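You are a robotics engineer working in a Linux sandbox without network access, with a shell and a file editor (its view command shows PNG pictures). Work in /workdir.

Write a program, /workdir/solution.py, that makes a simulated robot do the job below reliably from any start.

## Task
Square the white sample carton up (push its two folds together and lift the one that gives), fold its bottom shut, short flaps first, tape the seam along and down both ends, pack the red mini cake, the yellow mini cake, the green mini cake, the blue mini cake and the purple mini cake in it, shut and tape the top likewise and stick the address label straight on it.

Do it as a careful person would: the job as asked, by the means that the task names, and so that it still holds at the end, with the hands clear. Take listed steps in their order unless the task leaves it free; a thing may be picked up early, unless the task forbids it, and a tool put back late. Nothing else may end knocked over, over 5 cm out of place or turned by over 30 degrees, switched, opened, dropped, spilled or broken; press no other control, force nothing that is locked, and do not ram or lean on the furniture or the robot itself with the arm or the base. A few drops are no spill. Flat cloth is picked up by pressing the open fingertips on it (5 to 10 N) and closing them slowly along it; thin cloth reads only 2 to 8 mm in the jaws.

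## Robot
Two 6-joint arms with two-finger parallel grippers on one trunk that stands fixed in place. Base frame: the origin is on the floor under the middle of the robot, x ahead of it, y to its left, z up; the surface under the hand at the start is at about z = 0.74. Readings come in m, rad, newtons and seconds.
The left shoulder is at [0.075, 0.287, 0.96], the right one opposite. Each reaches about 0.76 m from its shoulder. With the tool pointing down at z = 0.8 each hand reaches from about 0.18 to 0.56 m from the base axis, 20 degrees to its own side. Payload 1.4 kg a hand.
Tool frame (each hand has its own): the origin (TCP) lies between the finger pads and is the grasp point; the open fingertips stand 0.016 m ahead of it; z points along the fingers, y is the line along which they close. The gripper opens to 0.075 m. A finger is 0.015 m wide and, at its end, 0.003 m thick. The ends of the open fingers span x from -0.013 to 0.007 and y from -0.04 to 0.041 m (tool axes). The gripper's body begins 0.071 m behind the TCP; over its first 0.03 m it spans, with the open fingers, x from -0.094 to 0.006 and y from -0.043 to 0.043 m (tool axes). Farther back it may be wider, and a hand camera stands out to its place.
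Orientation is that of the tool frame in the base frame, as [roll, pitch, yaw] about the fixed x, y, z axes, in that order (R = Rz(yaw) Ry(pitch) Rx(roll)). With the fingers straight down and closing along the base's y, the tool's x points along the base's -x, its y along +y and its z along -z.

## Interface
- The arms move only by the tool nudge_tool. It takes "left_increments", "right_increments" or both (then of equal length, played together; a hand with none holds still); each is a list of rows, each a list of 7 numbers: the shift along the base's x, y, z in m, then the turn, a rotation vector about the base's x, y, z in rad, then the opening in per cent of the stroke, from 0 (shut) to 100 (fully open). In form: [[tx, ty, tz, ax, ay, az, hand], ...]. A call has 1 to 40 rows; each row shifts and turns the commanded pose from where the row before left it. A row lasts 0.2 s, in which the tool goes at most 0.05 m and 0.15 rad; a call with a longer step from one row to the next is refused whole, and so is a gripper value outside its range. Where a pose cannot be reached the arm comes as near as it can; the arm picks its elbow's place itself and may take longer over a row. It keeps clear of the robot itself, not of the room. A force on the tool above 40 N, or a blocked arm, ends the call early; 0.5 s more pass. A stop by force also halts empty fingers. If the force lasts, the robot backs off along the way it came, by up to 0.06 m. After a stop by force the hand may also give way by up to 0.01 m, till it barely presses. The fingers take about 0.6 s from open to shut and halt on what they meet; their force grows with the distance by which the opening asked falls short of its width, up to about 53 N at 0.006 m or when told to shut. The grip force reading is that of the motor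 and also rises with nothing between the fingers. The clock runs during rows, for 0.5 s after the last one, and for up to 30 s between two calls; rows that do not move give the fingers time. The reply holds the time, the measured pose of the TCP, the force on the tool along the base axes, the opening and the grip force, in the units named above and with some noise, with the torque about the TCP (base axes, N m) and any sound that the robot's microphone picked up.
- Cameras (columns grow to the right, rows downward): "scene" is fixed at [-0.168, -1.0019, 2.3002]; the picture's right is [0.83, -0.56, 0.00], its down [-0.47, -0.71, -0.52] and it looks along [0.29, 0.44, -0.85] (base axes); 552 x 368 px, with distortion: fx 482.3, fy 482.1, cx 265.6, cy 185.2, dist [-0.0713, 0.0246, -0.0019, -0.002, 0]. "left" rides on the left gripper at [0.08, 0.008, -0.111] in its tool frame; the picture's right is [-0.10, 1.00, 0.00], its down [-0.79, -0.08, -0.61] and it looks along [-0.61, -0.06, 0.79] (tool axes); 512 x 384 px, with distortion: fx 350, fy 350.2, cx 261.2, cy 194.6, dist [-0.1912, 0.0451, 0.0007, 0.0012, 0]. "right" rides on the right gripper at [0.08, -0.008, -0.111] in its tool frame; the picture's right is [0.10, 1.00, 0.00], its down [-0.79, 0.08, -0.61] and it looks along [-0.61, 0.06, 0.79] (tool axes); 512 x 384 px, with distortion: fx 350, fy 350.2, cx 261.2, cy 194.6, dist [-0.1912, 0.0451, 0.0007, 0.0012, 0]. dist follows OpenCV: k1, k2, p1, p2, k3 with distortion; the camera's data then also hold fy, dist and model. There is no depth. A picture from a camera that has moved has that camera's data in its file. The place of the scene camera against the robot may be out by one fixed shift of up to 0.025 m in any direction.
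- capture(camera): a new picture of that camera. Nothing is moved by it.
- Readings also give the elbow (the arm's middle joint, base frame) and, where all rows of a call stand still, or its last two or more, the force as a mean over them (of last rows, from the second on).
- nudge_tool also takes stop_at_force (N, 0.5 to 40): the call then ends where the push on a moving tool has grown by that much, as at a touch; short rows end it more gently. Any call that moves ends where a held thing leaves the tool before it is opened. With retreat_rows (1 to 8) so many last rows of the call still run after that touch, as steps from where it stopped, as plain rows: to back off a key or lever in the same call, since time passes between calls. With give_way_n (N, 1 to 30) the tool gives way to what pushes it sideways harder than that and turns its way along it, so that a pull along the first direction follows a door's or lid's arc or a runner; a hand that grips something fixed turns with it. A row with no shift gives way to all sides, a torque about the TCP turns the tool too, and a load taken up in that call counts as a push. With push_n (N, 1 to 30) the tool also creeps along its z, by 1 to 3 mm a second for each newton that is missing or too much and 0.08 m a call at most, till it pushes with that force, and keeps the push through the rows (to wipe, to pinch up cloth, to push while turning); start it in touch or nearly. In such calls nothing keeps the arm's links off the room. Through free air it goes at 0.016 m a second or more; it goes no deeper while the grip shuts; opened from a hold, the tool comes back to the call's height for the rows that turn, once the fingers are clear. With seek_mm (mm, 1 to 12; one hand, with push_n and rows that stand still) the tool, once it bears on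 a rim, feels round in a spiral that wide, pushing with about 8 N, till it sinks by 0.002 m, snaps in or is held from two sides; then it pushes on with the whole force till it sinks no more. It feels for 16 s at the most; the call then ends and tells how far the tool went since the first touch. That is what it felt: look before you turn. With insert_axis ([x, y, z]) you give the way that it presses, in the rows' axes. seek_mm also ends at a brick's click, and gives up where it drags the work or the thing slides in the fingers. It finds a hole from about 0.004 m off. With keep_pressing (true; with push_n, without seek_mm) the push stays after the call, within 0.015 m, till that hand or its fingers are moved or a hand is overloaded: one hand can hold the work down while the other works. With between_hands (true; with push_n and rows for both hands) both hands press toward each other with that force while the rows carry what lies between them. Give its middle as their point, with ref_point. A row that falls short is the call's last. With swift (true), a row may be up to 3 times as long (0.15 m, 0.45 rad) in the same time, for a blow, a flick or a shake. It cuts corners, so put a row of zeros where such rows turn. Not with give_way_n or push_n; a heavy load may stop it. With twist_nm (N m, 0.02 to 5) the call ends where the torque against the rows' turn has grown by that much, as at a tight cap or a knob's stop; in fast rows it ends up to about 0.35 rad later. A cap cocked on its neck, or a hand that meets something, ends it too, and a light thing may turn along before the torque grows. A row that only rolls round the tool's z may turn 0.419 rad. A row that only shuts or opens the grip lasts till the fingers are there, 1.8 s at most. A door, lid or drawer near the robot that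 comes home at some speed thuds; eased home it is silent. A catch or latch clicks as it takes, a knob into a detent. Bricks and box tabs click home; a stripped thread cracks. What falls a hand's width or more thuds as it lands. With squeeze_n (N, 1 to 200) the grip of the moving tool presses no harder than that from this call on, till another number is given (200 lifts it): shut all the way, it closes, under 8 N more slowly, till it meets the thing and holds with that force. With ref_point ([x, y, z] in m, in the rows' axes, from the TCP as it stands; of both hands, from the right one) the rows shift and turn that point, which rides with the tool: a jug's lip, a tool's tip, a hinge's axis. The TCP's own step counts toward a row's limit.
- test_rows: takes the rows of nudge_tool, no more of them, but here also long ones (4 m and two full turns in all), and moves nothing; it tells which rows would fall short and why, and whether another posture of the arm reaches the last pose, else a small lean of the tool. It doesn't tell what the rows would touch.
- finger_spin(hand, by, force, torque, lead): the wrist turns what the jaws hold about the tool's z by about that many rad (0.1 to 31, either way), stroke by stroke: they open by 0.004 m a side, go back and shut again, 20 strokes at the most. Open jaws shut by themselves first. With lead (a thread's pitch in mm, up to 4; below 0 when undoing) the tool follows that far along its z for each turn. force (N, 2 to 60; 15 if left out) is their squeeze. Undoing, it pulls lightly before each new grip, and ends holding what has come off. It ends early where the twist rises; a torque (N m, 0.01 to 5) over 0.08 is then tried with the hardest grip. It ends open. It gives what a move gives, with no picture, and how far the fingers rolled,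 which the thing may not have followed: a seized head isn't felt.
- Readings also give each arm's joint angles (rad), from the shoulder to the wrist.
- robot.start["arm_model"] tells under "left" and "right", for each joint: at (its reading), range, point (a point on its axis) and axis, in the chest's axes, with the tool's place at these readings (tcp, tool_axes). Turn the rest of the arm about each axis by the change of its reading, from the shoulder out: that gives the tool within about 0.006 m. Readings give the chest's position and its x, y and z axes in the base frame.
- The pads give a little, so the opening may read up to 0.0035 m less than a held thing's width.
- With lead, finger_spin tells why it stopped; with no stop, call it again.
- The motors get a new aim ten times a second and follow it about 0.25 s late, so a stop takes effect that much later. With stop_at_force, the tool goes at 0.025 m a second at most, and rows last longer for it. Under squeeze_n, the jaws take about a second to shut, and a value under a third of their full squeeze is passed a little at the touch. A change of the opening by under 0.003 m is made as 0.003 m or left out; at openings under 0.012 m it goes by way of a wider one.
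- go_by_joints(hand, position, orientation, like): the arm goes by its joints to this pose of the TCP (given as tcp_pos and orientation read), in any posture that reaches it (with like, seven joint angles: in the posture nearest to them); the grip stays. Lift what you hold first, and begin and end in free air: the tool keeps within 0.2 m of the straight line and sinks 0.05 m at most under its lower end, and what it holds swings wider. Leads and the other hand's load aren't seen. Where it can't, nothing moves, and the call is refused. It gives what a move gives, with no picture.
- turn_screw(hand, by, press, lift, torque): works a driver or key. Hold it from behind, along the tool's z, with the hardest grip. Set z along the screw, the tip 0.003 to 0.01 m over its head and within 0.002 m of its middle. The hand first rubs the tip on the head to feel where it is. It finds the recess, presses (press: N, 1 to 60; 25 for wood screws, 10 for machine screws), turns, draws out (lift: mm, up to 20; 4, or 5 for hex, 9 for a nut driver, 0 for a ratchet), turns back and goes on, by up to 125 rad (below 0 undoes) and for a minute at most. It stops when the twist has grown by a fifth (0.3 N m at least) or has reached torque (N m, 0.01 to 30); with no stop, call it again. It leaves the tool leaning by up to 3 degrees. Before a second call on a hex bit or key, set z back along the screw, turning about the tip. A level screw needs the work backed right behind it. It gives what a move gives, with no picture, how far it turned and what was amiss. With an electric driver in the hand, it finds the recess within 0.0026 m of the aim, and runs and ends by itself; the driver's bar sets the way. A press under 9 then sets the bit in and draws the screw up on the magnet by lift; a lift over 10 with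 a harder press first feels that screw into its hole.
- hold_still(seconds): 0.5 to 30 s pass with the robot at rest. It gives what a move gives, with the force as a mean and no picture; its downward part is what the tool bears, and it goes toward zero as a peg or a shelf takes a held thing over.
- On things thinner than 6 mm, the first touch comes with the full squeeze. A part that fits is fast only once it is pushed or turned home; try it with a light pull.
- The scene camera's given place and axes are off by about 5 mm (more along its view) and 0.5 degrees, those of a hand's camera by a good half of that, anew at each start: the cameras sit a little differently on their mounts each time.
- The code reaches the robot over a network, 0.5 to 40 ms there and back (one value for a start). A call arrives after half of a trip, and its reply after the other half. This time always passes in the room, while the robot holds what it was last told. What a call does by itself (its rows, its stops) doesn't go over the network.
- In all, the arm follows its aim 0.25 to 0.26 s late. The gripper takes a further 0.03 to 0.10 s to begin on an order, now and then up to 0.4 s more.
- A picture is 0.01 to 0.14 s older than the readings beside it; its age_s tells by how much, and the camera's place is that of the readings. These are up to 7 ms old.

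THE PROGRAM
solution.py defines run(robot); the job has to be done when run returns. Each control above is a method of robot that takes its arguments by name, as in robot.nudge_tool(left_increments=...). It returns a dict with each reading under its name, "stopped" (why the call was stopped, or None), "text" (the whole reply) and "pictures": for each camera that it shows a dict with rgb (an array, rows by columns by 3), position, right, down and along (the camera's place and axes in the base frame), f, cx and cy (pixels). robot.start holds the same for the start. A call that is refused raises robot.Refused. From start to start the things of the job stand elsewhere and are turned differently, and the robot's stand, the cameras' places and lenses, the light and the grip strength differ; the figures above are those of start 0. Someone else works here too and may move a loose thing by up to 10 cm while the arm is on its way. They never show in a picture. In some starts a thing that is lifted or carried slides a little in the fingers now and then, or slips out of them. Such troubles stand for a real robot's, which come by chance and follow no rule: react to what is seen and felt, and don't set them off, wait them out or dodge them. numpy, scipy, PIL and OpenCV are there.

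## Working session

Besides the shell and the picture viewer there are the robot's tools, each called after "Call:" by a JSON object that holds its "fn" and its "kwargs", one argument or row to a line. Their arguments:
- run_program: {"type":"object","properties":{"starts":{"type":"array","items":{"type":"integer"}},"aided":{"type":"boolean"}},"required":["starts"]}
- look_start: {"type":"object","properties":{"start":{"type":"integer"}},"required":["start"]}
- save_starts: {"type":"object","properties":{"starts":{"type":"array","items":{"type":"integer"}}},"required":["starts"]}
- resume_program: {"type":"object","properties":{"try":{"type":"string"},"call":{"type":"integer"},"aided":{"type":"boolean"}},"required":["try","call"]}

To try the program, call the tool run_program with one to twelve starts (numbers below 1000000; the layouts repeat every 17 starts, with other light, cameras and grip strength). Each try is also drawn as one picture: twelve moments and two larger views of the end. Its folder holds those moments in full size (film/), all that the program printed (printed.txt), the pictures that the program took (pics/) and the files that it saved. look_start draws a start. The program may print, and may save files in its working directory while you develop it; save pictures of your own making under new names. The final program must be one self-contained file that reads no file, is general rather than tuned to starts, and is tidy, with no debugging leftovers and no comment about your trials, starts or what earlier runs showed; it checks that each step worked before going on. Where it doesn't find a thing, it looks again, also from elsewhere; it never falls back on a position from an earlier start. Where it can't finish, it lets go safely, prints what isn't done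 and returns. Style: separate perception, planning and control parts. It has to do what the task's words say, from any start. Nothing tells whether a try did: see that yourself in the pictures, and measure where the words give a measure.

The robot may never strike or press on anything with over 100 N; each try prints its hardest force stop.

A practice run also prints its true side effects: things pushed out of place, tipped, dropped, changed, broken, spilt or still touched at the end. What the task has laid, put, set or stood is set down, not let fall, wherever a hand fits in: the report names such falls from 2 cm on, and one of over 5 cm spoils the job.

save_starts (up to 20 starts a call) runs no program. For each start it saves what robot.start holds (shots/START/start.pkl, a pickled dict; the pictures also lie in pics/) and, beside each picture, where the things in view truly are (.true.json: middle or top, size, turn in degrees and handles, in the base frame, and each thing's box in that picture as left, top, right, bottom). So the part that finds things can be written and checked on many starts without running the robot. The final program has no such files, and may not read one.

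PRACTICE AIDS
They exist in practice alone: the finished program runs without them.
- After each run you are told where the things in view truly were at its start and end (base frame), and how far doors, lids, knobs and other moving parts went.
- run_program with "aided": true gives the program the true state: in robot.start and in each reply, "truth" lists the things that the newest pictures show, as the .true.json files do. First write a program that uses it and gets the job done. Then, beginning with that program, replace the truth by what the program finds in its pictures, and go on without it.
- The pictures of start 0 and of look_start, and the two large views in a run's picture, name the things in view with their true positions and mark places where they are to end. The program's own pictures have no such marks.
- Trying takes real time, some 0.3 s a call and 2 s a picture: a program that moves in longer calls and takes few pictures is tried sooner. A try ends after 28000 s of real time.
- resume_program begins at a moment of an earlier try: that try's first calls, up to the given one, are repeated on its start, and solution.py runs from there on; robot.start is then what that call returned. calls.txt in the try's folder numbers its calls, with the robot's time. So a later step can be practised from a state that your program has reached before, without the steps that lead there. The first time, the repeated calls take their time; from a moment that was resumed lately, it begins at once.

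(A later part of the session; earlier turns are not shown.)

Call:
{"fn": "run_program", "kwargs": {
  "starts": [17,18,19,21,22,23,24,25,26,29,30,31],
  "aided": true
}}

```text
start 17: the program ran to its end; ended at 54 s after 52 calls; force stops 0; side effects: none; picture: runs/067_start17/film.png
truly, at the start (base frame, m): white sample carton middle [0.352, -0.234, 0.742], turned -110.0 degrees; mini cake middle [0.302, 0.277, 0.76], turned -38.0 degrees; white sample carton inside top [0.311, -0.218, 0.828], turned -110.0 degrees; mini cake middle [0.262, 0.041, 0.76], turned -45.0 degrees; mini cake middle [0.376, -0.052, 0.76], turned 84.0 degrees; mini cake middle [0.437, 0.163, 0.76], turned -39.0 degrees; mini cake middle [0.333, 0.132, 0.76], turned -127.0 degrees; address label middle [0.555, -0.042, 0.815], turned -113.0 degrees; white sample carton left wall middle [0.365, -0.201, 0.749], turned to 2.0 degrees (shut 90.0, open 0.0); white sample carton left bottom flap middle [0.28, -0.17, 0.749], turned to 0.0 degrees (shut 90.0, open 0.0); white sample carton front bottom flap middle [0.264, -0.201, 0.742], turned to 0.0 degrees (shut 90.0, open 0.0); white sample carton left top flap middle [0.449, -0.232, 0.749], turned to 0.0 degrees (shut 90.0, open 0.0); white sample carton front top flap middle [0.44, -0.267, 0.742], turned to 0.0 degrees (shut 90.0, open 0.0); white sample carton back wall middle [0.293, -0.393, 0.752], turned to 178.0 degrees (shut 90.0, open 0.0); white sample carton back bottom flap middle [0.205, -0.36, 0.752], turned to 0.0 degrees (shut 90.0, open 0.0); white sample carton back top flap middle [0.381, -0.426, 0.752], turned to 0.0 degrees (shut 90.0, open 0.0)
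truly, at the end (base frame, m): mini cake middle [0.302, 0.277, 0.76], turned -38.0 degrees; white sample carton inside top [0.311, -0.218, 0.828], turned -110.0 degrees; mini cake middle [0.262, 0.041, 0.76], turned -45.0 degrees; mini cake middle [0.376, -0.052, 0.76], turned 84.0 degrees; mini cake middle [0.437, 0.163, 0.76], turned -39.0 degrees; mini cake middle [0.333, 0.132, 0.76], turned -127.0 degrees; address label middle [0.555, -0.042, 0.815], turned -113.0 degrees; white sample carton right wall middle [0.281, -0.426, 0.745], turned to 2.0 degrees (shut 90.0, open 0.0); white sample carton back wall middle [0.293, -0.393, 0.752], turned to 178.0 degrees (shut 90.0, open 0.0); white sample carton right bottom flap middle [0.197, -0.395, 0.745], turned to -0.0 degrees (shut 90.0, open 0.0); white sample carton back bottom flap middle [0.205, -0.36, 0.752], turned to 0.0 degrees (shut 90.0, open 0.0); white sample carton right top flap middle [0.365, -0.457, 0.745], turned to -0.0 degrees (shut 90.0, open 0.0); white sample carton back top flap middle [0.381, -0.426, 0.752], turned to 0.0 degrees (shut 90.0, open 0.0); red tape gun middle [0.399, -0.654, 0.769], turned 3.0 degrees; white sample carton front bottom flap middle [0.264, -0.201, 0.742], turned to 0.0 degrees (shut 90.0, open 0.0); white sample carton front top flap middle [0.44, -0.267, 0.742], turned to 0.0 degrees (shut 90.0, open 0.0)
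truly, parts that move: white sample carton left wall turns from 90 (shut) to 0 (open) degrees: 2 at the start, 2 to 2 on the way, 2 at the end; white sample carton left bottom flap turns from 90 (shut) to 0 (open) degrees: 0 at the start, 0 to 0 on the way, 0 at the end; white sample carton front bottom flap turns from 90 (shut) to 0 (open) degrees: 0 at the start, 0 to 0 on the way, 0 at the end; white sample carton left top flap turns from 90 (shut) to 0 (open) degrees: 0 at the start, 0 to 0 on the way, 0 at the end; white sample carton front top flap turns from 90 (shut) to 0 (open) degrees: 0 at the start, 0 to 0 on the way, 0 at the end; white sample carton back wall turns from 90 (shut) to 0 (open) degrees: 178 at the start, 178 to 178 on the way, 178 at the end; white sample carton back bottom flap turns from 90 (shut) to 0 (open) degrees: 0 at the start, 0 to 0 on the way, 0 at the end; white sample carton back top flap turns from 90 (shut) to 0 (open) degrees: 0 at the start, 0 to 0 on the way, 0 at the end

start 18: the program ran to its end; ended at 50 s after 52 calls; force stops 0; side effects: none; picture: runs/067_start18/film.png
truly, at the start (base frame, m): white sample carton middle [0.523, -0.15, 0.742], turned -87.0 degrees; mini cake middle [0.572, 0.283, 0.76], turned 4.0 degrees; white sample carton inside top [0.479, -0.153, 0.828], turned -87.0 degrees; mini cake middle [0.436, 0.159, 0.76], turned -23.0 degrees; mini cake middle [0.446, 0.062, 0.76], turned -95.0 degrees; mini cake middle [0.595, 0.198, 0.76], turned -27.0 degrees; mini cake middle [0.588, 0.034, 0.76], turned -5.0 degrees; address label middle [0.712, 0.004, 0.815], turned -69.0 degrees; white sample carton left bottom flap middle [0.431, -0.12, 0.749], turned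 to 0.0 degrees (shut 90.0, open 0.0); white sample carton front bottom flap middle [0.429, -0.156, 0.742], turned to 0.0 degrees (shut 90.0, open 0.0); white sample carton left wall middle [0.521, -0.115, 0.749], turned to 2.0 degrees (shut 90.0, open 0.0); white sample carton back bottom flap middle [0.439, -0.325, 0.752], turned to 0.0 degrees (shut 90.0, open 0.0); white sample carton right bottom flap middle [0.445, -0.36, 0.745], turned to -0.0 degrees (shut 90.0, open 0.0); white sample carton back wall middle [0.532, -0.32, 0.752], turned to 178.0 degrees (shut 90.0, open 0.0); white sample carton left top flap middle [0.611, -0.11, 0.749], turned to 0.0 degrees (shut 90.0, open 0.0); white sample carton front top flap middle [0.617, -0.145, 0.742], turned to 0.0 degrees (shut 90.0, open 0.0)
truly, at the end (base frame, m): white sample carton middle [0.523, -0.15, 0.742], turned -87.0 degrees; mini cake middle [0.572, 0.283, 0.76], turned 4.0 degrees; white sample carton inside top [0.479, -0.153, 0.828], turned -87.0 degrees; mini cake middle [0.436, 0.159, 0.76], turned -23.0 degrees; mini cake middle [0.446, 0.062, 0.76], turned -95.0 degrees; mini cake middle [0.595, 0.198, 0.76], turned -27.0 degrees; mini cake middle [0.588, 0.034, 0.76], turned -5.0 degrees; address label middle [0.712, 0.004, 0.815], turned -69.0 degrees; white sample carton right bottom flap middle [0.445, -0.36, 0.745], turned to -0.0 degrees (shut 90.0, open 0.0); white sample carton back bottom flap middle [0.439, -0.325, 0.752], turned to 0.0 degrees (shut 90.0, open 0.0)
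truly, parts that move: white sample carton left bottom flap turns from 90 (shut) to 0 (open) degrees: 0 at the start, 0 to 0 on the way, 0 at the end; white sample carton front bottom flap turns from 90 (shut) to 0 (open) degrees: 0 at the start, 0 to 0 on the way, 0 at the end; white sample carton left wall turns from 90 (shut) to 0 (open) degrees: 2 at the start, 2 to 2 on the way, 2 at the end; white sample carton back bottom flap turns from 90 (shut) to 0 (open) degrees: 0 at the start, 0 to 0 on the way, 0 at the end; white sample carton right bottom flap turns from 90 (shut) to 0 (open) degrees: -0 at the start, -0 to -0 on the way, -0 at the end; white sample carton back wall turns from 90 (shut) to 0 (open) degrees: 178 at the start, 178 to 178 on the way, 178 at the end; white sample carton left top flap turns from 90 (shut) to 0 (open) degrees: 0 at the start, 0 to 0 on the way, 0 at the end; white sample carton front top flap turns from 90 (shut) to 0 (open) degrees: 0 at the start, 0 to 0 on the way, 0 at the end

start 19: the program ran to its end; ended at 52 s after 52 calls; force stops 0; side effects: none; picture: runs/067_start19/film.png
truly, at the start (base frame, m): white sample carton middle [0.429, -0.158, 0.742], turned -62.0 degrees; mini cake middle [0.357, 0.211, 0.76], turned 75.0 degrees; white sample carton inside top [0.389, -0.179, 0.828], turned -62.0 degrees; mini cake middle [0.449, 0.257, 0.76], turned 110.0 degrees; mini cake middle [0.302, 0.042, 0.76], turned 172.0 degrees; mini cake middle [0.493, 0.066, 0.76], turned 116.0 degrees; mini cake middle [0.385, 0.06, 0.76], turned -89.0 degrees; address label middle [0.599, 0.064, 0.815], turned -105.0 degrees; white sample carton left bottom flap middle [0.333, -0.169, 0.749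], turned to 0.0 degrees (shut 90.0, open 0.0); white sample carton front bottom flap middle [0.346, -0.202, 0.742], turned to 0.0 degrees (shut 90.0, open 0.0); white sample carton left wall middle [0.412, -0.127, 0.749], turned to 2.0 degrees (shut 90.0, open 0.0); white sample carton left top flap middle [0.492, -0.085, 0.749], turned to 0.0 degrees (shut 90.0, open 0.0); white sample carton front top flap middle [0.512, -0.114, 0.742], turned to 0.0 degrees (shut 90.0, open 0.0); white sample carton back bottom flap middle [0.425, -0.352, 0.752], turned to 0.0 degrees (shut 90.0, open 0.0); white sample carton back wall middle [0.508, -0.308, 0.752], turned to 178.0 degrees (shut 90.0, open 0.0); white sample carton right bottom flap middle [0.445, -0.381, 0.745], turned to -0.0 degrees (shut 90.0, open 0.0)
truly, at the end (base frame, m): white sample carton middle [0.429, -0.158, 0.742], turned -62.0 degrees; mini cake middle [0.357, 0.211, 0.76], turned 75.0 degrees; white sample carton inside top [0.389, -0.179, 0.828], turned -62.0 degrees; mini cake middle [0.449, 0.257, 0.76], turned 110.0 degrees; mini cake middle [0.302, 0.042, 0.76], turned 172.0 degrees; mini cake middle [0.493, 0.066, 0.76], turned 116.0 degrees; mini cake middle [0.385, 0.06, 0.76], turned -89.0 degrees; address label middle [0.599, 0.064, 0.815], turned -105.0 degrees; white sample carton back bottom flap middle [0.425, -0.352, 0.752], turned to 0.0 degrees (shut 90.0, open 0.0); white sample carton right bottom flap middle [0.445, -0.381, 0.745], turned to -0.0 degrees (shut 90.0, open 0.0); white sample carton front bottom flap middle [0.346, -0.202, 0.742], turned to 0.0 degrees (shut 90.0, open 0.0); white sample carton left bottom flap middle [0.333, -0.169, 0.749], turned to 0.0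 degrees (shut 90.0, open 0.0); white sample carton back wall middle [0.508, -0.308, 0.752], turned to 178.0 degrees (shut 90.0, open 0.0); white sample carton right wall middle [0.524, -0.339, 0.745], turned to 2.0 degrees (shut 90.0, open 0.0)
truly, parts that move: white sample carton left bottom flap turns from 90 (shut) to 0 (open) degrees: 0 at the start, 0 to 0 on the way, 0 at the end; white sample carton front bottom flap turns from 90 (shut) to 0 (open) degrees: 0 at the start, 0 to 0 on the way, 0 at the end; white sample carton left wall turns from 90 (shut) to 0 (open) degrees: 2 at the start, 2 to 2 on the way, 2 at the end; white sample carton left top flap turns from 90 (shut) to 0 (open) degrees: 0 at the start, 0 to 0 on the way, 0 at the end; white sample carton front top flap turns from 90 (shut) to 0 (open) degrees: 0 at the start, 0 to 0 on the way, 0 at the end; white sample carton back bottom flap turns from 90 (shut) to 0 (open) degrees: 0 at the start, 0 to 0 on the way, 0 at the end; white sample carton back wall turns from 90 (shut) to 0 (open) degrees: 178 at the start, 178 to 178 on the way, 178 at the end; white sample carton right bottom flap turns from 90 (shut) to 0 (open) degrees: -0 at the start, -0 to -0 on the way, -0 at the end

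start 21: the program ran to its end; ended at 54 s after 52 calls; force stops 0; side effects: none; picture: runs/067_start21/film.png
truly, at the start (base frame, m): white sample carton middle [0.49, -0.233, 0.742], turned -90.0 degrees; mini cake middle [0.442, 0.24, 0.76], turned 81.0 degrees; white sample carton inside top [0.446, -0.233, 0.828], turned -90.0 degrees; mini cake middle [0.579, 0.186, 0.76], turned -65.0 degrees; mini cake middle [0.355, -0.013, 0.76], turned 168.0 degrees; mini cake middle [0.531, -0.04, 0.76], turned 149.0 degrees; mini cake middle [0.351, 0.261, 0.76], turned -73.0 degrees; address label middle [0.611, 0.071, 0.815], turned -92.0 degrees; white sample carton left bottom flap middle [0.4, -0.198, 0.749], turned to 0.0 degrees (shut 90.0, open 0.0); white sample carton front bottom flap middle [0.396, -0.233, 0.742], turned to 0.0 degrees (shut 90.0, open 0.0); label feeder middle [0.637, 0.07, 0.777], turned -92.0 degrees; white sample carton left wall middle [0.49, -0.198, 0.749], turned to 2.0 degrees (shut 90.0, open 0.0); white sample carton back bottom flap middle [0.396, -0.403, 0.752], turned to 0.0 degrees (shut 90.0, open 0.0); white sample carton left top flap middle [0.58, -0.197, 0.749], turned to 0.0 degrees (shut 90.0, open 0.0); white sample carton front top flap middle [0.584, -0.233, 0.742], turned to 0.0 degrees (shut 90.0, open 0.0)
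truly, at the end (base frame, m): white sample carton middle [0.49, -0.233, 0.742], turned -90.0 degrees; mini cake middle [0.442, 0.24, 0.76], turned 81.0 degrees; white sample carton inside top [0.446, -0.233, 0.828], turned -90.0 degrees; mini cake middle [0.579, 0.186, 0.76], turned -65.0 degrees; mini cake middle [0.355, -0.013, 0.76], turned 168.0 degrees; mini cake middle [0.531, -0.04, 0.76], turned 149.0 degrees; mini cake middle [0.351, 0.261, 0.76], turned -73.0 degrees; address label middle [0.611, 0.071, 0.815], turned -92.0 degrees; white sample carton back bottom flap middle [0.396, -0.403, 0.752], turned to 0.0 degrees (shut 90.0, open 0.0); white sample carton right bottom flap middle [0.4, -0.438, 0.745], turned to -0.0 degrees (shut 90.0, open 0.0); white sample carton back wall middle [0.49, -0.403, 0.752], turned to 178.0 degrees (shut 90.0, open 0.0); white sample carton right wall middle [0.49, -0.438, 0.745], turned to 2.0 degrees (shut 90.0, open 0.0); white sample carton front bottom flap middle [0.396, -0.233, 0.742], turned to 0.0 degrees (shut 90.0, open 0.0); red tape gun middle [0.476, -0.615, 0.769], turned 8.0 degrees; white sample carton left bottom flap middle [0.4, -0.198, 0.749], turned to 0.0 degrees (shut 90.0, open 0.0)
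truly, parts that move: white sample carton left bottom flap turns from 90 (shut) to 0 (open) degrees: 0 at the start, 0 to 0 on the way, 0 at the end; white sample carton front bottom flap turns from 90 (shut) to 0 (open) degrees: 0 at the start, 0 to 0 on the way, 0 at the end; white sample carton left wall turns from 90 (shut) to 0 (open) degrees: 2 at the start, 2 to 2 on the way, 2 at the end; white sample carton back bottom flap turns from 90 (shut) to 0 (open) degrees: 0 at the start, 0 to 0 on the way, 0 at the end; white sample carton left top flap turns from 90 (shut) to 0 (open) degrees: 0 at the start, 0 to 0 on the way, 0 at the end; white sample carton front top flap turns from 90 (shut) to 0 (open) degrees: 0 at the start, 0 to 0 on the way, 0 at the end; white sample carton right bottom flap turns from 90 (shut) to 0 (open) degrees: -0 at the start, -0 to -0 on the way, -0 at the end; white sample carton back wall turns from 90 (shut) to 0 (open) degrees: 178 at the start, 178 to 178 on the way, 178 at the end

start 22: the program ran to its end; ended at 49 s after 52 calls; force stops 0; side effects: none; picture: runs/067_start22/film.png
truly, at the start (base frame, m): white sample carton middle [0.549, -0.247, 0.742], turned -110.0 degrees; mini cake middle [0.39, 0.066, 0.76], turned 1.0 degrees; white sample carton inside top [0.507, -0.232, 0.828], turned -110.0 degrees; mini cake middle [0.657, 0.17, 0.76], turned 126.0 degrees; mini cake middle [0.385, -0.093, 0.76], turned -87.0 degrees; mini cake middle [0.557, 0.041, 0.76], turned -45.0 degrees; mini cake middle [0.519, -0.05, 0.76], turned 107.0 degrees; address label middle [0.673, -0.009, 0.815], turned -82.0 degrees; white sample carton front bottom flap middle [0.46, -0.215, 0.742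], turned to 0.0 degrees (shut 90.0, open 0.0); white sample carton left bottom flap middle [0.476, -0.183, 0.749], turned to 0.0 degrees (shut 90.0, open 0.0); white sample carton back bottom flap middle [0.403, -0.375, 0.752], turned to 0.0 degrees (shut 90.0, open 0.0); white sample carton left wall middle [0.561, -0.214, 0.749], turned to 2.0 degrees (shut 90.0, open 0.0); white sample carton back wall middle [0.492, -0.407, 0.752], turned to 178.0 degrees (shut 90.0, open 0.0); white sample carton left top flap middle [0.645, -0.244, 0.749], turned to 0.0 degrees (shut 90.0, open 0.0); white sample carton front top flap middle [0.637, -0.278, 0.742], turned to 0.0 degrees (shut 90.0, open 0.0); white sample carton back top flap middle [0.58, -0.438, 0.752], turned to 0.0 degrees (shut 90.0, open 0.0)
truly, at the end (base frame, m): white sample carton middle [0.549, -0.247, 0.742], turned -110.0 degrees; mini cake middle [0.39, 0.066, 0.76], turned 1.0 degrees; white sample carton inside top [0.507, -0.232, 0.828], turned -110.0 degrees; mini cake middle [0.657, 0.17, 0.76], turned 126.0 degrees; mini cake middle [0.385, -0.093, 0.76], turned -87.0 degrees; mini cake middle [0.557, 0.041, 0.76], turned -45.0 degrees; mini cake middle [0.519, -0.05, 0.76], turned 107.0 degrees; address label middle [0.673, -0.009, 0.815], turned -82.0 degrees; white sample carton back bottom flap middle [0.403, -0.375, 0.752], turned to 0.0 degrees (shut 90.0, open 0.0); white sample carton back wall middle [0.492, -0.407, 0.752], turned to 178.0 degrees (shut 90.0, open 0.0)
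truly, parts that move: white sample carton front bottom flap turns from 90 (shut) to 0 (open) degrees: 0 at the start, 0 to 0 on the way, 0 at the end; white sample carton left bottom flap turns from 90 (shut) to 0 (open) degrees: 0 at the start, 0 to 0 on the way, 0 at the end; white sample carton back bottom flap turns from 90 (shut) to 0 (open) degrees: 0 at the start, 0 to 0 on the way, 0 at the end; white sample carton left wall turns from 90 (shut) to 0 (open) degrees: 2 at the start, 2 to 2 on the way, 2 at the end; white sample carton back wall turns from 90 (shut) to 0 (open) degrees: 178 at the start, 178 to 178 on the way, 178 at the end; white sample carton left top flap turns from 90 (shut) to 0 (open) degrees: 0 at the start, 0 to 0 on the way, 0 at the end; white sample carton front top flap turns from 90 (shut) to 0 (open) degrees: 0 at the start, 0 to 0 on the way, 0 at the end; white sample carton back top flap turns from 90 (shut) to 0 (open) degrees: 0 at the start, 0 to 0 on the way, 0 at the end

start 23: the program ran to its end; ended at 50 s after 52 calls; force stops 0; side effects: none; picture: runs/067_start23/film.png
truly, at the start (base frame, m): white sample carton middle [0.376, -0.136, 0.742], turned -96.0 degrees; mini cake middle [0.357, 0.289, 0.76], turned 117.0 degrees; white sample carton inside top [0.332, -0.131, 0.828], turned -96.0 degrees; mini cake middle [0.503, 0.012, 0.76], turned -90.0 degrees; mini cake middle [0.316, 0.186, 0.76], turned 63.0 degrees; mini cake middle [0.276, 0.281, 0.76], turned 81.0 degrees; mini cake middle [0.423, 0.139, 0.76], turned 176.0 degrees; address label middle [0.537, 0.115, 0.815], turned -96.0 degrees; white sample carton right bottom flap middle [0.267, -0.331, 0.745], turned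 to -0.0 degrees (shut 90.0, open 0.0); white sample carton back bottom flap middle [0.266, -0.295, 0.752], turned to 0.0 degrees (shut 90.0, open 0.0); white sample carton back wall middle [0.36, -0.305, 0.752], turned to 178.0 degrees (shut 90.0, open 0.0); red tape gun middle [0.363, -0.562, 0.769], turned 4.0 degrees; white sample carton back top flap middle [0.453, -0.314, 0.752], turned to 0.0 degrees (shut 90.0, open 0.0); label feeder middle [0.563, 0.112, 0.777], turned -96.0 degrees; white sample carton front bottom flap middle [0.283, -0.126, 0.742], turned to 0.0 degrees (shut 90.0, open 0.0); white sample carton left bottom flap middle [0.29, -0.092, 0.749], turned to 0.0 degrees (shut 90.0, open 0.0)
truly, at the end (base frame, m): white sample carton middle [0.376, -0.136, 0.742], turned -96.0 degrees; mini cake middle [0.357, 0.289, 0.76], turned 117.0 degrees; white sample carton inside top [0.332, -0.131, 0.828], turned -96.0 degrees; mini cake middle [0.503, 0.012, 0.76], turned -90.0 degrees; mini cake middle [0.316, 0.186, 0.76], turned 63.0 degrees; mini cake middle [0.276, 0.281, 0.76], turned 81.0 degrees; mini cake middle [0.423, 0.139, 0.76], turned 176.0 degrees; address label middle [0.537, 0.115, 0.815], turned -96.0 degrees; red tape gun middle [0.363, -0.562, 0.769], turned 4.0 degrees; white sample carton back bottom flap middle [0.266, -0.295, 0.752], turned to 0.0 degrees (shut 90.0, open 0.0); white sample carton back wall middle [0.36, -0.305, 0.752], turned to 178.0 degrees (shut 90.0, open 0.0); white sample carton back top flap middle [0.453, -0.314, 0.752], turned to 0.0 degrees (shut 90.0, open 0.0)
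truly, parts that move: white sample carton right bottom flap turns from 90 (shut) to 0 (open) degrees: -0 at the start, -0 to -0 on the way, -0 at the end; white sample carton back bottom flap turns from 90 (shut) to 0 (open) degrees: 0 at the start, 0 to 0 on the way, 0 at the end; white sample carton back wall turns from 90 (shut) to 0 (open) degrees: 178 at the start, 178 to 178 on the way, 178 at the end; white sample carton back top flap turns from 90 (shut) to 0 (open) degrees: 0 at the start, 0 to 0 on the way, 0 at the end; white sample carton front bottom flap turns from 90 (shut) to 0 (open) degrees: 0 at the start, 0 to 0 on the way, 0 at the end; white sample carton left bottom flap turns from 90 (shut) to 0 (open) degrees: 0 at the start, 0 to 0 on the way, 0 at the end; white sample carton left wall turns from 90 (shut) to 0 (open) degrees: 2 at the start, 2 to 2 on the way, 2 at the end; white sample carton left top flap turns from 90 (shut) to 0 (open) degrees: 0 at the start, 0 to 0 on the way, 0 at the end

start 24: the program ran to its end; ended at 53 s after 52 calls; force stops 0; side effects: none; picture: runs/067_start24/film.png
truly, at the start (base frame, m): white sample carton middle [0.462, -0.197, 0.742], turned -88.0 degrees; mini cake middle [0.514, 0.272, 0.76], turned 101.0 degrees; white sample carton inside top [0.418, -0.198, 0.828], turned -88.0 degrees; mini cake middle [0.694, -0.135, 0.76], turned 163.0 degrees; mini cake middle [0.533, 0.008, 0.76], turned -174.0 degrees; mini cake middle [0.452, 0.108, 0.76], turned -46.0 degrees; mini cake middle [0.412, 0.203, 0.76], turned 156.0 degrees; address label middle [0.631, 0.082, 0.815], turned -91.0 degrees; white sample carton back bottom flap middle [0.373, -0.369, 0.752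], turned to 0.0 degrees (shut 90.0, open 0.0); white sample carton back wall middle [0.467, -0.366, 0.752], turned to 178.0 degrees (shut 90.0, open 0.0); white sample carton front bottom flap middle [0.369, -0.199, 0.742], turned to 0.0 degrees (shut 90.0, open 0.0); white sample carton back top flap middle [0.561, -0.364, 0.752], turned to 0.0 degrees (shut 90.0, open 0.0); white sample carton left bottom flap middle [0.372, -0.164, 0.749], turned to 0.0 degrees (shut 90.0, open 0.0); label feeder middle [0.657, 0.082, 0.777], turned -91.0 degrees; white sample carton left wall middle [0.462, -0.162, 0.749], turned to 2.0 degrees (shut 90.0, open 0.0); red tape gun middle [0.593, -0.584, 0.769], turned 13.0 degrees
truly, at the end (base frame, m): white sample carton middle [0.462, -0.197, 0.742], turned -88.0 degrees; mini cake middle [0.514, 0.272, 0.76], turned 101.0 degrees; white sample carton inside top [0.418, -0.198, 0.828], turned -88.0 degrees; mini cake middle [0.694, -0.135, 0.76], turned 163.0 degrees; mini cake middle [0.533, 0.008, 0.76], turned -174.0 degrees; mini cake middle [0.452, 0.108, 0.76], turned -46.0 degrees; mini cake middle [0.412, 0.203, 0.76], turned 156.0 degrees; address label middle [0.631, 0.082, 0.815], turned -91.0 degrees; white sample carton back bottom flap middle [0.373, -0.369, 0.752], turned to 0.0 degrees (shut 90.0, open 0.0); white sample carton back wall middle [0.467, -0.366, 0.752], turned to 178.0 degrees (shut 90.0, open 0.0); white sample carton front bottom flap middle [0.369, -0.199, 0.742], turned to 0.0 degrees (shut 90.0, open 0.0)
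truly, parts that move: white sample carton back bottom flap turns from 90 (shut) to 0 (open) degrees: 0 at the start, 0 to 0 on the way, 0 at the end; white sample carton back wall turns from 90 (shut) to 0 (open) degrees: 178 at the start, 178 to 178 on the way, 178 at the end; white sample carton front bottom flap turns from 90 (shut) to 0 (open) degrees: 0 at the start, 0 to 0 on the way, 0 at the end; white sample carton back top flap turns from 90 (shut) to 0 (open) degrees: 0 at the start, 0 to 0 on the way, 0 at the end; white sample carton left bottom flap turns from 90 (shut) to 0 (open) degrees: 0 at the start, 0 to 0 on the way, 0 at the end; white sample carton left wall turns from 90 (shut) to 0 (open) degrees: 2 at the start, 2 to 2 on the way, 2 at the end; white sample carton left top flap turns from 90 (shut) to 0 (open) degrees: 0 at the start, 0 to 0 on the way, 0 at the end; white sample carton front top flap turns from 90 (shut) to 0 (open) degrees: 0 at the start, 0 to 0 on the way, 0 at the end

start 25: the program ran to its end; ended at 49 s after 52 calls; force stops 0; side effects: none; picture: runs/067_start25/film.png
truly, at the start (base frame, m): white sample carton middle [0.396, -0.335, 0.742], turned -112.0 degrees; mini cake middle [0.322, 0.082, 0.76], turned -167.0 degrees; white sample carton inside top [0.355, -0.318, 0.828], turned -112.0 degrees; mini cake middle [0.431, 0.119, 0.76], turned -127.0 degrees; mini cake middle [0.339, -0.095, 0.76], turned -124.0 degrees; mini cake middle [0.41, 0.03, 0.76], turned -85.0 degrees; mini cake middle [0.506, -0.151, 0.76], turned 79.0 degrees; address label middle [0.577, 0.021, 0.815], turned -122.0 degrees; white sample carton left bottom flap middle [0.327, -0.268, 0.749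], turned to 0.0 degrees (shut 90.0, open 0.0); white sample carton front bottom flap middle [0.31, -0.299, 0.742], turned to 0.0 degrees (shut 90.0, open 0.0); white sample carton left wall middle [0.41, -0.302, 0.749], turned to 2.0 degrees (shut 90.0, open 0.0); white sample carton left top flap middle [0.493, -0.336, 0.749], turned to 0.0 degrees (shut 90.0, open 0.0); white sample carton back bottom flap middle [0.245, -0.456, 0.752], turned to 0.0 degrees (shut 90.0, open 0.0); white sample carton front top flap middle [0.483, -0.37, 0.742], turned to 0.0 degrees (shut 90.0, open 0.0); white sample carton back wall middle [0.332, -0.492, 0.752], turned to 178.0 degrees (shut 90.0, open 0.0); white sample carton back top flap middle [0.419, -0.527, 0.752], turned to 0.0 degrees (shut 90.0, open 0.0)
truly, at the end (base frame, m): white sample carton middle [0.396, -0.335, 0.742], turned -112.0 degrees; mini cake middle [0.322, 0.082, 0.76], turned -167.0 degrees; white sample carton inside top [0.355, -0.318, 0.828], turned -112.0 degrees; mini cake middle [0.431, 0.119, 0.76], turned -127.0 degrees; mini cake middle [0.339, -0.095, 0.76], turned -124.0 degrees; mini cake middle [0.41, 0.03, 0.76], turned -85.0 degrees; mini cake middle [0.506, -0.151, 0.76], turned 79.0 degrees; address label middle [0.577, 0.021, 0.815], turned -122.0 degrees; white sample carton back bottom flap middle [0.245, -0.456, 0.752], turned to 0.0 degrees (shut 90.0, open 0.0); white sample carton back wall middle [0.332, -0.492, 0.752], turned to 178.0 degrees (shut 90.0, open 0.0); white sample carton front bottom flap middle [0.31, -0.299, 0.742], turned to 0.0 degrees (shut 90.0, open 0.0); white sample carton back top flap middle [0.419, -0.527, 0.752], turned to 0.0 degrees (shut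 90.0, open 0.0); white sample carton left bottom flap middle [0.327, -0.268, 0.749], turned to 0.0 degrees (shut 90.0, open 0.0); white sample carton left wall middle [0.41, -0.302, 0.749], turned to 2.0 degrees (shut 90.0, open 0.0); white sample carton front top flap middle [0.483, -0.37, 0.742], turned to 0.0 degrees (shut 90.0, open 0.0); red tape gun middle [0.364, -0.714, 0.769], turned -4.0 degrees
truly, parts that move: white sample carton left bottom flap turns from 90 (shut) to 0 (open) degrees: 0 at the start, 0 to 0 on the way, 0 at the end; white sample carton front bottom flap turns from 90 (shut) to 0 (open) degrees: 0 at the start, 0 to 0 on the way, 0 at the end; white sample carton left wall turns from 90 (shut) to 0 (open) degrees: 2 at the start, 2 to 2 on the way, 2 at the end; white sample carton left top flap turns from 90 (shut) to 0 (open) degrees: 0 at the start, 0 to 0 on the way, 0 at the end; white sample carton back bottom flap turns from 90 (shut) to 0 (open) degrees: 0 at the start, 0 to 0 on the way, 0 at the end; white sample carton front top flap turns from 90 (shut) to 0 (open) degrees: 0 at the start, 0 to 0 on the way, 0 at the end; white sample carton back wall turns from 90 (shut) to 0 (open) degrees: 178 at the start, 178 to 178 on the way, 178 at the end; white sample carton back top flap turns from 90 (shut) to 0 (open) degrees: 0 at the start, 0 to 0 on the way, 0 at the end

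start 26: the program ran to its end; ended at 53 s after 52 calls; force stops 0; side effects: none; picture: runs/067_start26/film.png
truly, at the start (base frame, m): white sample carton middle [0.408, -0.235, 0.742], turned -82.0 degrees; mini cake middle [0.455, 0.237, 0.76], turned 4.0 degrees; white sample carton inside top [0.364, -0.242, 0.828], turned -82.0 degrees; mini cake middle [0.386, 0.041, 0.76], turned -41.0 degrees; mini cake middle [0.357, -0.054, 0.76], turned -102.0 degrees; mini cake middle [0.361, 0.155, 0.76], turned -80.0 degrees; mini cake middle [0.557, -0.014, 0.76], turned 79.0 degrees; address label middle [0.567, 0.132, 0.815], turned -62.0 degrees; white sample carton left bottom flap middle [0.314, -0.213, 0.749], turned to 0.0 degrees (shut 90.0, open 0.0); white sample carton front bottom flap middle [0.315, -0.248, 0.742], turned to 0.0 degrees (shut 90.0, open 0.0); white sample carton left wall middle [0.404, -0.201, 0.749], turned to 2.0 degrees (shut 90.0, open 0.0); white sample carton left top flap middle [0.493, -0.188, 0.749], turned to 0.0 degrees (shut 90.0, open 0.0); white sample carton back bottom flap middle [0.339, -0.417, 0.752], turned to 0.0 degrees (shut 90.0, open 0.0); white sample carton back wall middle [0.432, -0.404, 0.752], turned to 178.0 degrees (shut 90.0, open 0.0); white sample carton right bottom flap middle [0.347, -0.451, 0.745], turned to -0.0 degrees (shut 90.0, open 0.0); white sample carton right wall middle [0.437, -0.439, 0.745], turned to 2.0 degrees (shut 90.0, open 0.0)
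truly, at the end (base frame, m): white sample carton middle [0.408, -0.235, 0.742], turned -82.0 degrees; mini cake middle [0.455, 0.237, 0.76], turned 4.0 degrees; white sample carton inside top [0.364, -0.242, 0.828], turned -82.0 degrees; mini cake middle [0.386, 0.041, 0.76], turned -41.0 degrees; mini cake middle [0.357, -0.054, 0.76], turned -102.0 degrees; mini cake middle [0.361, 0.155, 0.76], turned -80.0 degrees; mini cake middle [0.557, -0.014, 0.76], turned 79.0 degrees; address label middle [0.567, 0.132, 0.815], turned -62.0 degrees; white sample carton back bottom flap middle [0.339, -0.417, 0.752], turned to 0.0 degrees (shut 90.0, open 0.0); white sample carton right bottom flap middle [0.347, -0.451, 0.745], turned to -0.0 degrees (shut 90.0, open 0.0); white sample carton back wall middle [0.432, -0.404, 0.752], turned to 178.0 degrees (shut 90.0, open 0.0); white sample carton right wall middle [0.437, -0.439, 0.745], turned to 2.0 degrees (shut 90.0, open 0.0); white sample carton front bottom flap middle [0.315, -0.248, 0.742], turned to 0.0 degrees (shut 90.0, open 0.0); white sample carton left bottom flap middle [0.314, -0.213, 0.749], turned to 0.0 degrees (shut 90.0, open 0.0); white sample carton back top flap middle [0.525, -0.391, 0.752], turned to 0.0 degrees (shut 90.0, open 0.0); white sample carton right top flap middle [0.526, -0.426, 0.745], turned to -0.0 degrees (shut 90.0, open 0.0)
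truly, parts that move: white sample carton left bottom flap turns from 90 (shut) to 0 (open) degrees: 0 at the start, 0 to 0 on the way, 0 at the end; white sample carton front bottom flap turns from 90 (shut) to 0 (open) degrees: 0 at the start, 0 to 0 on the way, 0 at the end; white sample carton left wall turns from 90 (shut) to 0 (open) degrees: 2 at the start, 2 to 2 on the way, 2 at the end; white sample carton left top flap turns from 90 (shut) to 0 (open) degrees: 0 at the start, 0 to 0 on the way, 0 at the end; white sample carton back bottom flap turns from 90 (shut) to 0 (open) degrees: 0 at the start, 0 to 0 on the way, 0 at the end; white sample carton back wall turns from 90 (shut) to 0 (open) degrees: 178 at the start, 178 to 178 on the way, 178 at the end; white sample carton right bottom flap turns from 90 (shut) to 0 (open) degrees: -0 at the start, -0 to -0 on the way, -0 at the end; white sample carton right wall turns from 90 (shut) to 0 (open) degrees: 2 at the start, 2 to 2 on the way, 2 at the end

start 29: the program ran to its end; ended at 55 s after 52 calls; force stops 0; side effects: none; picture: runs/067_start29/film.png
truly, at the start (base frame, m): white sample carton middle [0.446, -0.323, 0.742], turned -95.0 degrees; mini cake middle [0.437, 0.052, 0.76], turned 58.0 degrees; white sample carton inside top [0.402, -0.319, 0.828], turned -95.0 degrees; mini cake middle [0.365, -0.042, 0.76], turned -45.0 degrees; mini cake middle [0.357, -0.129, 0.76], turned -105.0 degrees; mini cake middle [0.522, 0.063, 0.76], turned 106.0 degrees; mini cake middle [0.452, -0.155, 0.76], turned -154.0 degrees; address label middle [0.603, -0.071, 0.815], turned -95.0 degrees; white sample carton left bottom flap middle [0.359, -0.281, 0.749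], turned to 0.0 degrees (shut 90.0, open 0.0); white sample carton front bottom flap middle [0.352, -0.315, 0.742], turned to 0.0 degrees (shut 90.0, open 0.0); white sample carton left wall middle [0.449, -0.288, 0.749], turned to 2.0 degrees (shut 90.0, open 0.0); white sample carton left top flap middle [0.539, -0.296, 0.749], turned to 0.0 degrees (shut 90.0, open 0.0); white sample carton front top flap middle [0.539, -0.331, 0.742], turned to 0.0 degrees (shut 90.0, open 0.0); white sample carton back bottom flap middle [0.338, -0.485, 0.752], turned to 0.0 degrees (shut 90.0, open 0.0); white sample carton back wall middle [0.432, -0.492, 0.752], turned to 178.0 degrees (shut 90.0, open 0.0); label feeder middle [0.629, -0.073, 0.777], turned -95.0 degrees
truly, at the end (base frame, m): mini cake middle [0.437, 0.052, 0.76], turned 58.0 degrees; mini cake middle [0.365, -0.042, 0.76], turned -45.0 degrees; mini cake middle [0.357, -0.129, 0.76], turned -105.0 degrees; mini cake middle [0.522, 0.063, 0.76], turned 106.0 degrees; mini cake middle [0.452, -0.155, 0.76], turned -154.0 degrees; address label middle [0.603, -0.071, 0.815], turned -95.0 degrees; white sample carton back bottom flap middle [0.338, -0.485, 0.752], turned to 0.0 degrees (shut 90.0, open 0.0); white sample carton back wall middle [0.432, -0.492, 0.752], turned to 178.0 degrees (shut 90.0, open 0.0); white sample carton front bottom flap middle [0.352, -0.315, 0.742], turned to 0.0 degrees (shut 90.0, open 0.0); white sample carton left bottom flap middle [0.359, -0.281, 0.749], turned to 0.0 degrees (shut 90.0, open 0.0); white sample carton left wall middle [0.449, -0.288, 0.749], turned to 2.0 degrees (shut 90.0, open 0.0); white sample carton back top flap middle [0.525, -0.5, 0.752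], turned to 0.0 degrees (shut 90.0, open 0.0)
truly, parts that move: white sample carton left bottom flap turns from 90 (shut) to 0 (open) degrees: 0 at the start, 0 to 0 on the way, 0 at the end; white sample carton front bottom flap turns from 90 (shut) to 0 (open) degrees: 0 at the start, 0 to 0 on the way, 0 at the end; white sample carton left wall turns from 90 (shut) to 0 (open) degrees: 2 at the start, 2 to 2 on the way, 2 at the end; white sample carton left top flap turns from 90 (shut) to 0 (open) degrees: 0 at the start, 0 to 0 on the way, 0 at the end; white sample carton front top flap turns from 90 (shut) to 0 (open) degrees: 0 at the start, 0 to 0 on the way, 0 at the end; white sample carton back bottom flap turns from 90 (shut) to 0 (open) degrees: 0 at the start, 0 to 0 on the way, 0 at the end; white sample carton back wall turns from 90 (shut) to 0 (open) degrees: 178 at the start, 178 to 178 on the way, 178 at the end; white sample carton back top flap turns from 90 (shut) to 0 (open) degrees: 0 at the start, 0 to 0 on the way, 0 at the end

start 30: the program ran to its end; ended at 52 s after 52 calls; force stops 0; side effects: none; picture: runs/067_start30/film.png
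truly, at the start (base frame, m): white sample carton middle [0.473, -0.188, 0.742], turned -48.0 degrees; mini cake middle [0.328, 0.249, 0.76], turned -118.0 degrees; white sample carton inside top [0.44, -0.218, 0.828], turned -48.0 degrees; mini cake middle [0.347, 0.112, 0.76], turned -173.0 degrees; mini cake middle [0.371, -0.016, 0.76], turned -100.0 degrees; mini cake middle [0.434, 0.143, 0.76], turned -108.0 degrees; mini cake middle [0.534, 0.058, 0.76], turned 6.0 degrees; address label middle [0.604, 0.176, 0.815], turned -66.0 degrees; white sample carton left bottom flap middle [0.383, -0.222, 0.749], turned to 0.0 degrees (shut 90.0, open 0.0); white sample carton left wall middle [0.45, -0.162, 0.749], turned to 2.0 degrees (shut 90.0, open 0.0); white sample carton front bottom flap middle [0.403, -0.251, 0.742], turned to 0.0 degrees (shut 90.0, open 0.0); white sample carton left top flap middle [0.516, -0.101, 0.749], turned to 0.0 degrees (shut 90.0, open 0.0); white sample carton front top flap middle [0.543, -0.125, 0.742], turned to 0.0 degrees (shut 90.0, open 0.0); label feeder middle [0.627, 0.187, 0.777], turned -66.0 degrees; white sample carton back bottom flap middle [0.517, -0.377, 0.752], turned to 0.0 degrees (shut 90.0, open 0.0); white sample carton back wall middle [0.587, -0.314, 0.752], turned to 178.0 degrees (shut 90.0, open 0.0)
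truly, at the end (base frame, m): white sample carton middle [0.473, -0.188, 0.742], turned -48.0 degrees; mini cake middle [0.328, 0.249, 0.76], turned -118.0 degrees; white sample carton inside top [0.44, -0.218, 0.828], turned -48.0 degrees; mini cake middle [0.347, 0.112, 0.76], turned -173.0 degrees; mini cake middle [0.371, -0.016, 0.76], turned -100.0 degrees; mini cake middle [0.434, 0.143, 0.76], turned -108.0 degrees; mini cake middle [0.534, 0.058, 0.76], turned 6.0 degrees; address label middle [0.604, 0.176, 0.815], turned -66.0 degrees; white sample carton front bottom flap middle [0.403, -0.251, 0.742], turned to 0.0 degrees (shut 90.0, open 0.0); white sample carton left bottom flap middle [0.383, -0.222, 0.749], turned to 0.0 degrees (shut 90.0, open 0.0); white sample carton back bottom flap middle [0.517, -0.377, 0.752], turned to 0.0 degrees (shut 90.0, open 0.0); white sample carton right bottom flap middle [0.544, -0.4, 0.745], turned to -0.0 degrees (shut 90.0, open 0.0)
truly, parts that move: white sample carton left bottom flap turns from 90 (shut) to 0 (open) degrees: 0 at the start, 0 to 0 on the way, 0 at the end; white sample carton left wall turns from 90 (shut) to 0 (open) degrees: 2 at the start, 2 to 2 on the way, 2 at the end; white sample carton front bottom flap turns from 90 (shut) to 0 (open) degrees: 0 at the start, 0 to 0 on the way, 0 at the end; white sample carton left top flap turns from 90 (shut) to 0 (open) degrees: 0 at the start, 0 to 0 on the way, 0 at the end; white sample carton front top flap turns from 90 (shut) to 0 (open) degrees: 0 at the start, 0 to 0 on the way, 0 at the end; white sample carton back bottom flap turns from 90 (shut) to 0 (open) degrees: 0 at the start, 0 to 0 on the way, 0 at the end; white sample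 carton back wall turns from 90 (shut) to 0 (open) degrees: 178 at the start, 178 to 178 on the way, 178 at the end; white sample carton right bottom flap turns from 90 (shut) to 0 (open) degrees: -0 at the start, -0 to -0 on the way, -0 at the end

start 31: the program ran to its end; ended at 53 s after 52 calls; force stops 0; side effects: none; picture: runs/067_start31/film.png
truly, at the start (base frame, m): white sample carton middle [0.502, -0.12, 0.742], turned -71.0 degrees; mini cake middle [0.448, 0.067, 0.76], turned 42.0 degrees; white sample carton inside top [0.46, -0.134, 0.828], turned -71.0 degrees; mini cake middle [0.576, 0.317, 0.76], turned 179.0 degrees; mini cake middle [0.388, 0.172, 0.76], turned -175.0 degrees; mini cake middle [0.41, 0.265, 0.76], turned 33.0 degrees; mini cake middle [0.536, 0.11, 0.76], turned -46.0 degrees; address label middle [0.689, 0.163, 0.815], turned -47.0 degrees; white sample carton left bottom flap middle [0.406, -0.116, 0.749], turned to 0.0 degrees (shut 90.0, open 0.0); white sample carton front bottom flap middle [0.413, -0.15, 0.742], turned to 0.0 degrees (shut 90.0, open 0.0); white sample carton left wall middle [0.491, -0.087, 0.749], turned to 2.0 degrees (shut 90.0, open 0.0); white sample carton back bottom flap middle [0.468, -0.311, 0.752], turned to 0.0 degrees (shut 90.0, open 0.0); white sample carton left top flap middle [0.576, -0.058, 0.749], turned to 0.0 degrees (shut 90.0, open 0.0); white sample carton front top flap middle [0.591, -0.09, 0.742], turned to 0.0 degrees (shut 90.0, open 0.0); white sample carton back wall middle [0.557, -0.281, 0.752], turned to 178.0 degrees (shut 90.0, open 0.0); label feeder middle [0.708, 0.181, 0.777], turned -47.0 degrees
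truly, at the end (base frame, m): white sample carton middle [0.502, -0.12, 0.742], turned -71.0 degrees; mini cake middle [0.448, 0.067, 0.76], turned 42.0 degrees; white sample carton inside top [0.46, -0.134, 0.828], turned -71.0 degrees; mini cake middle [0.576, 0.317, 0.76], turned 179.0 degrees; mini cake middle [0.388, 0.172, 0.76], turned -175.0 degrees; mini cake middle [0.41, 0.265, 0.76], turned 33.0 degrees; mini cake middle [0.536, 0.11, 0.76], turned -46.0 degrees; address label middle [0.689, 0.163, 0.815], turned -47.0 degrees; white sample carton back bottom flap middle [0.468, -0.311, 0.752], turned to 0.0 degrees (shut 90.0, open 0.0); white sample carton right bottom flap middle [0.483, -0.343, 0.745], turned to -0.0 degrees (shut 90.0, open 0.0)
truly, parts that move: white sample carton left bottom flap turns from 90 (shut) to 0 (open) degrees: 0 at the start, 0 to 0 on the way, 0 at the end; white sample carton front bottom flap turns from 90 (shut) to 0 (open) degrees: 0 at the start, 0 to 0 on the way, 0 at the end; white sample carton left wall turns from 90 (shut) to 0 (open) degrees: 2 at the start, 2 to 2 on the way, 2 at the end; white sample carton back bottom flap turns from 90 (shut) to 0 (open) degrees: 0 at the start, 0 to 0 on the way, 0 at the end; white sample carton left top flap turns from 90 (shut) to 0 (open) degrees: 0 at the start, 0 to 0 on the way, 0 at the end; white sample carton front top flap turns from 90 (shut) to 0 (open) degrees: 0 at the start, 0 to 0 on the way, 0 at the end; white sample carton back wall turns from 90 (shut) to 0 (open) degrees: 178 at the start, 178 to 178 on the way, 178 at the end; white sample carton back top flap turns from 90 (shut) to 0 (open) degrees: 0 at the start, 0 to 0 on the way, 0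 at the end
```

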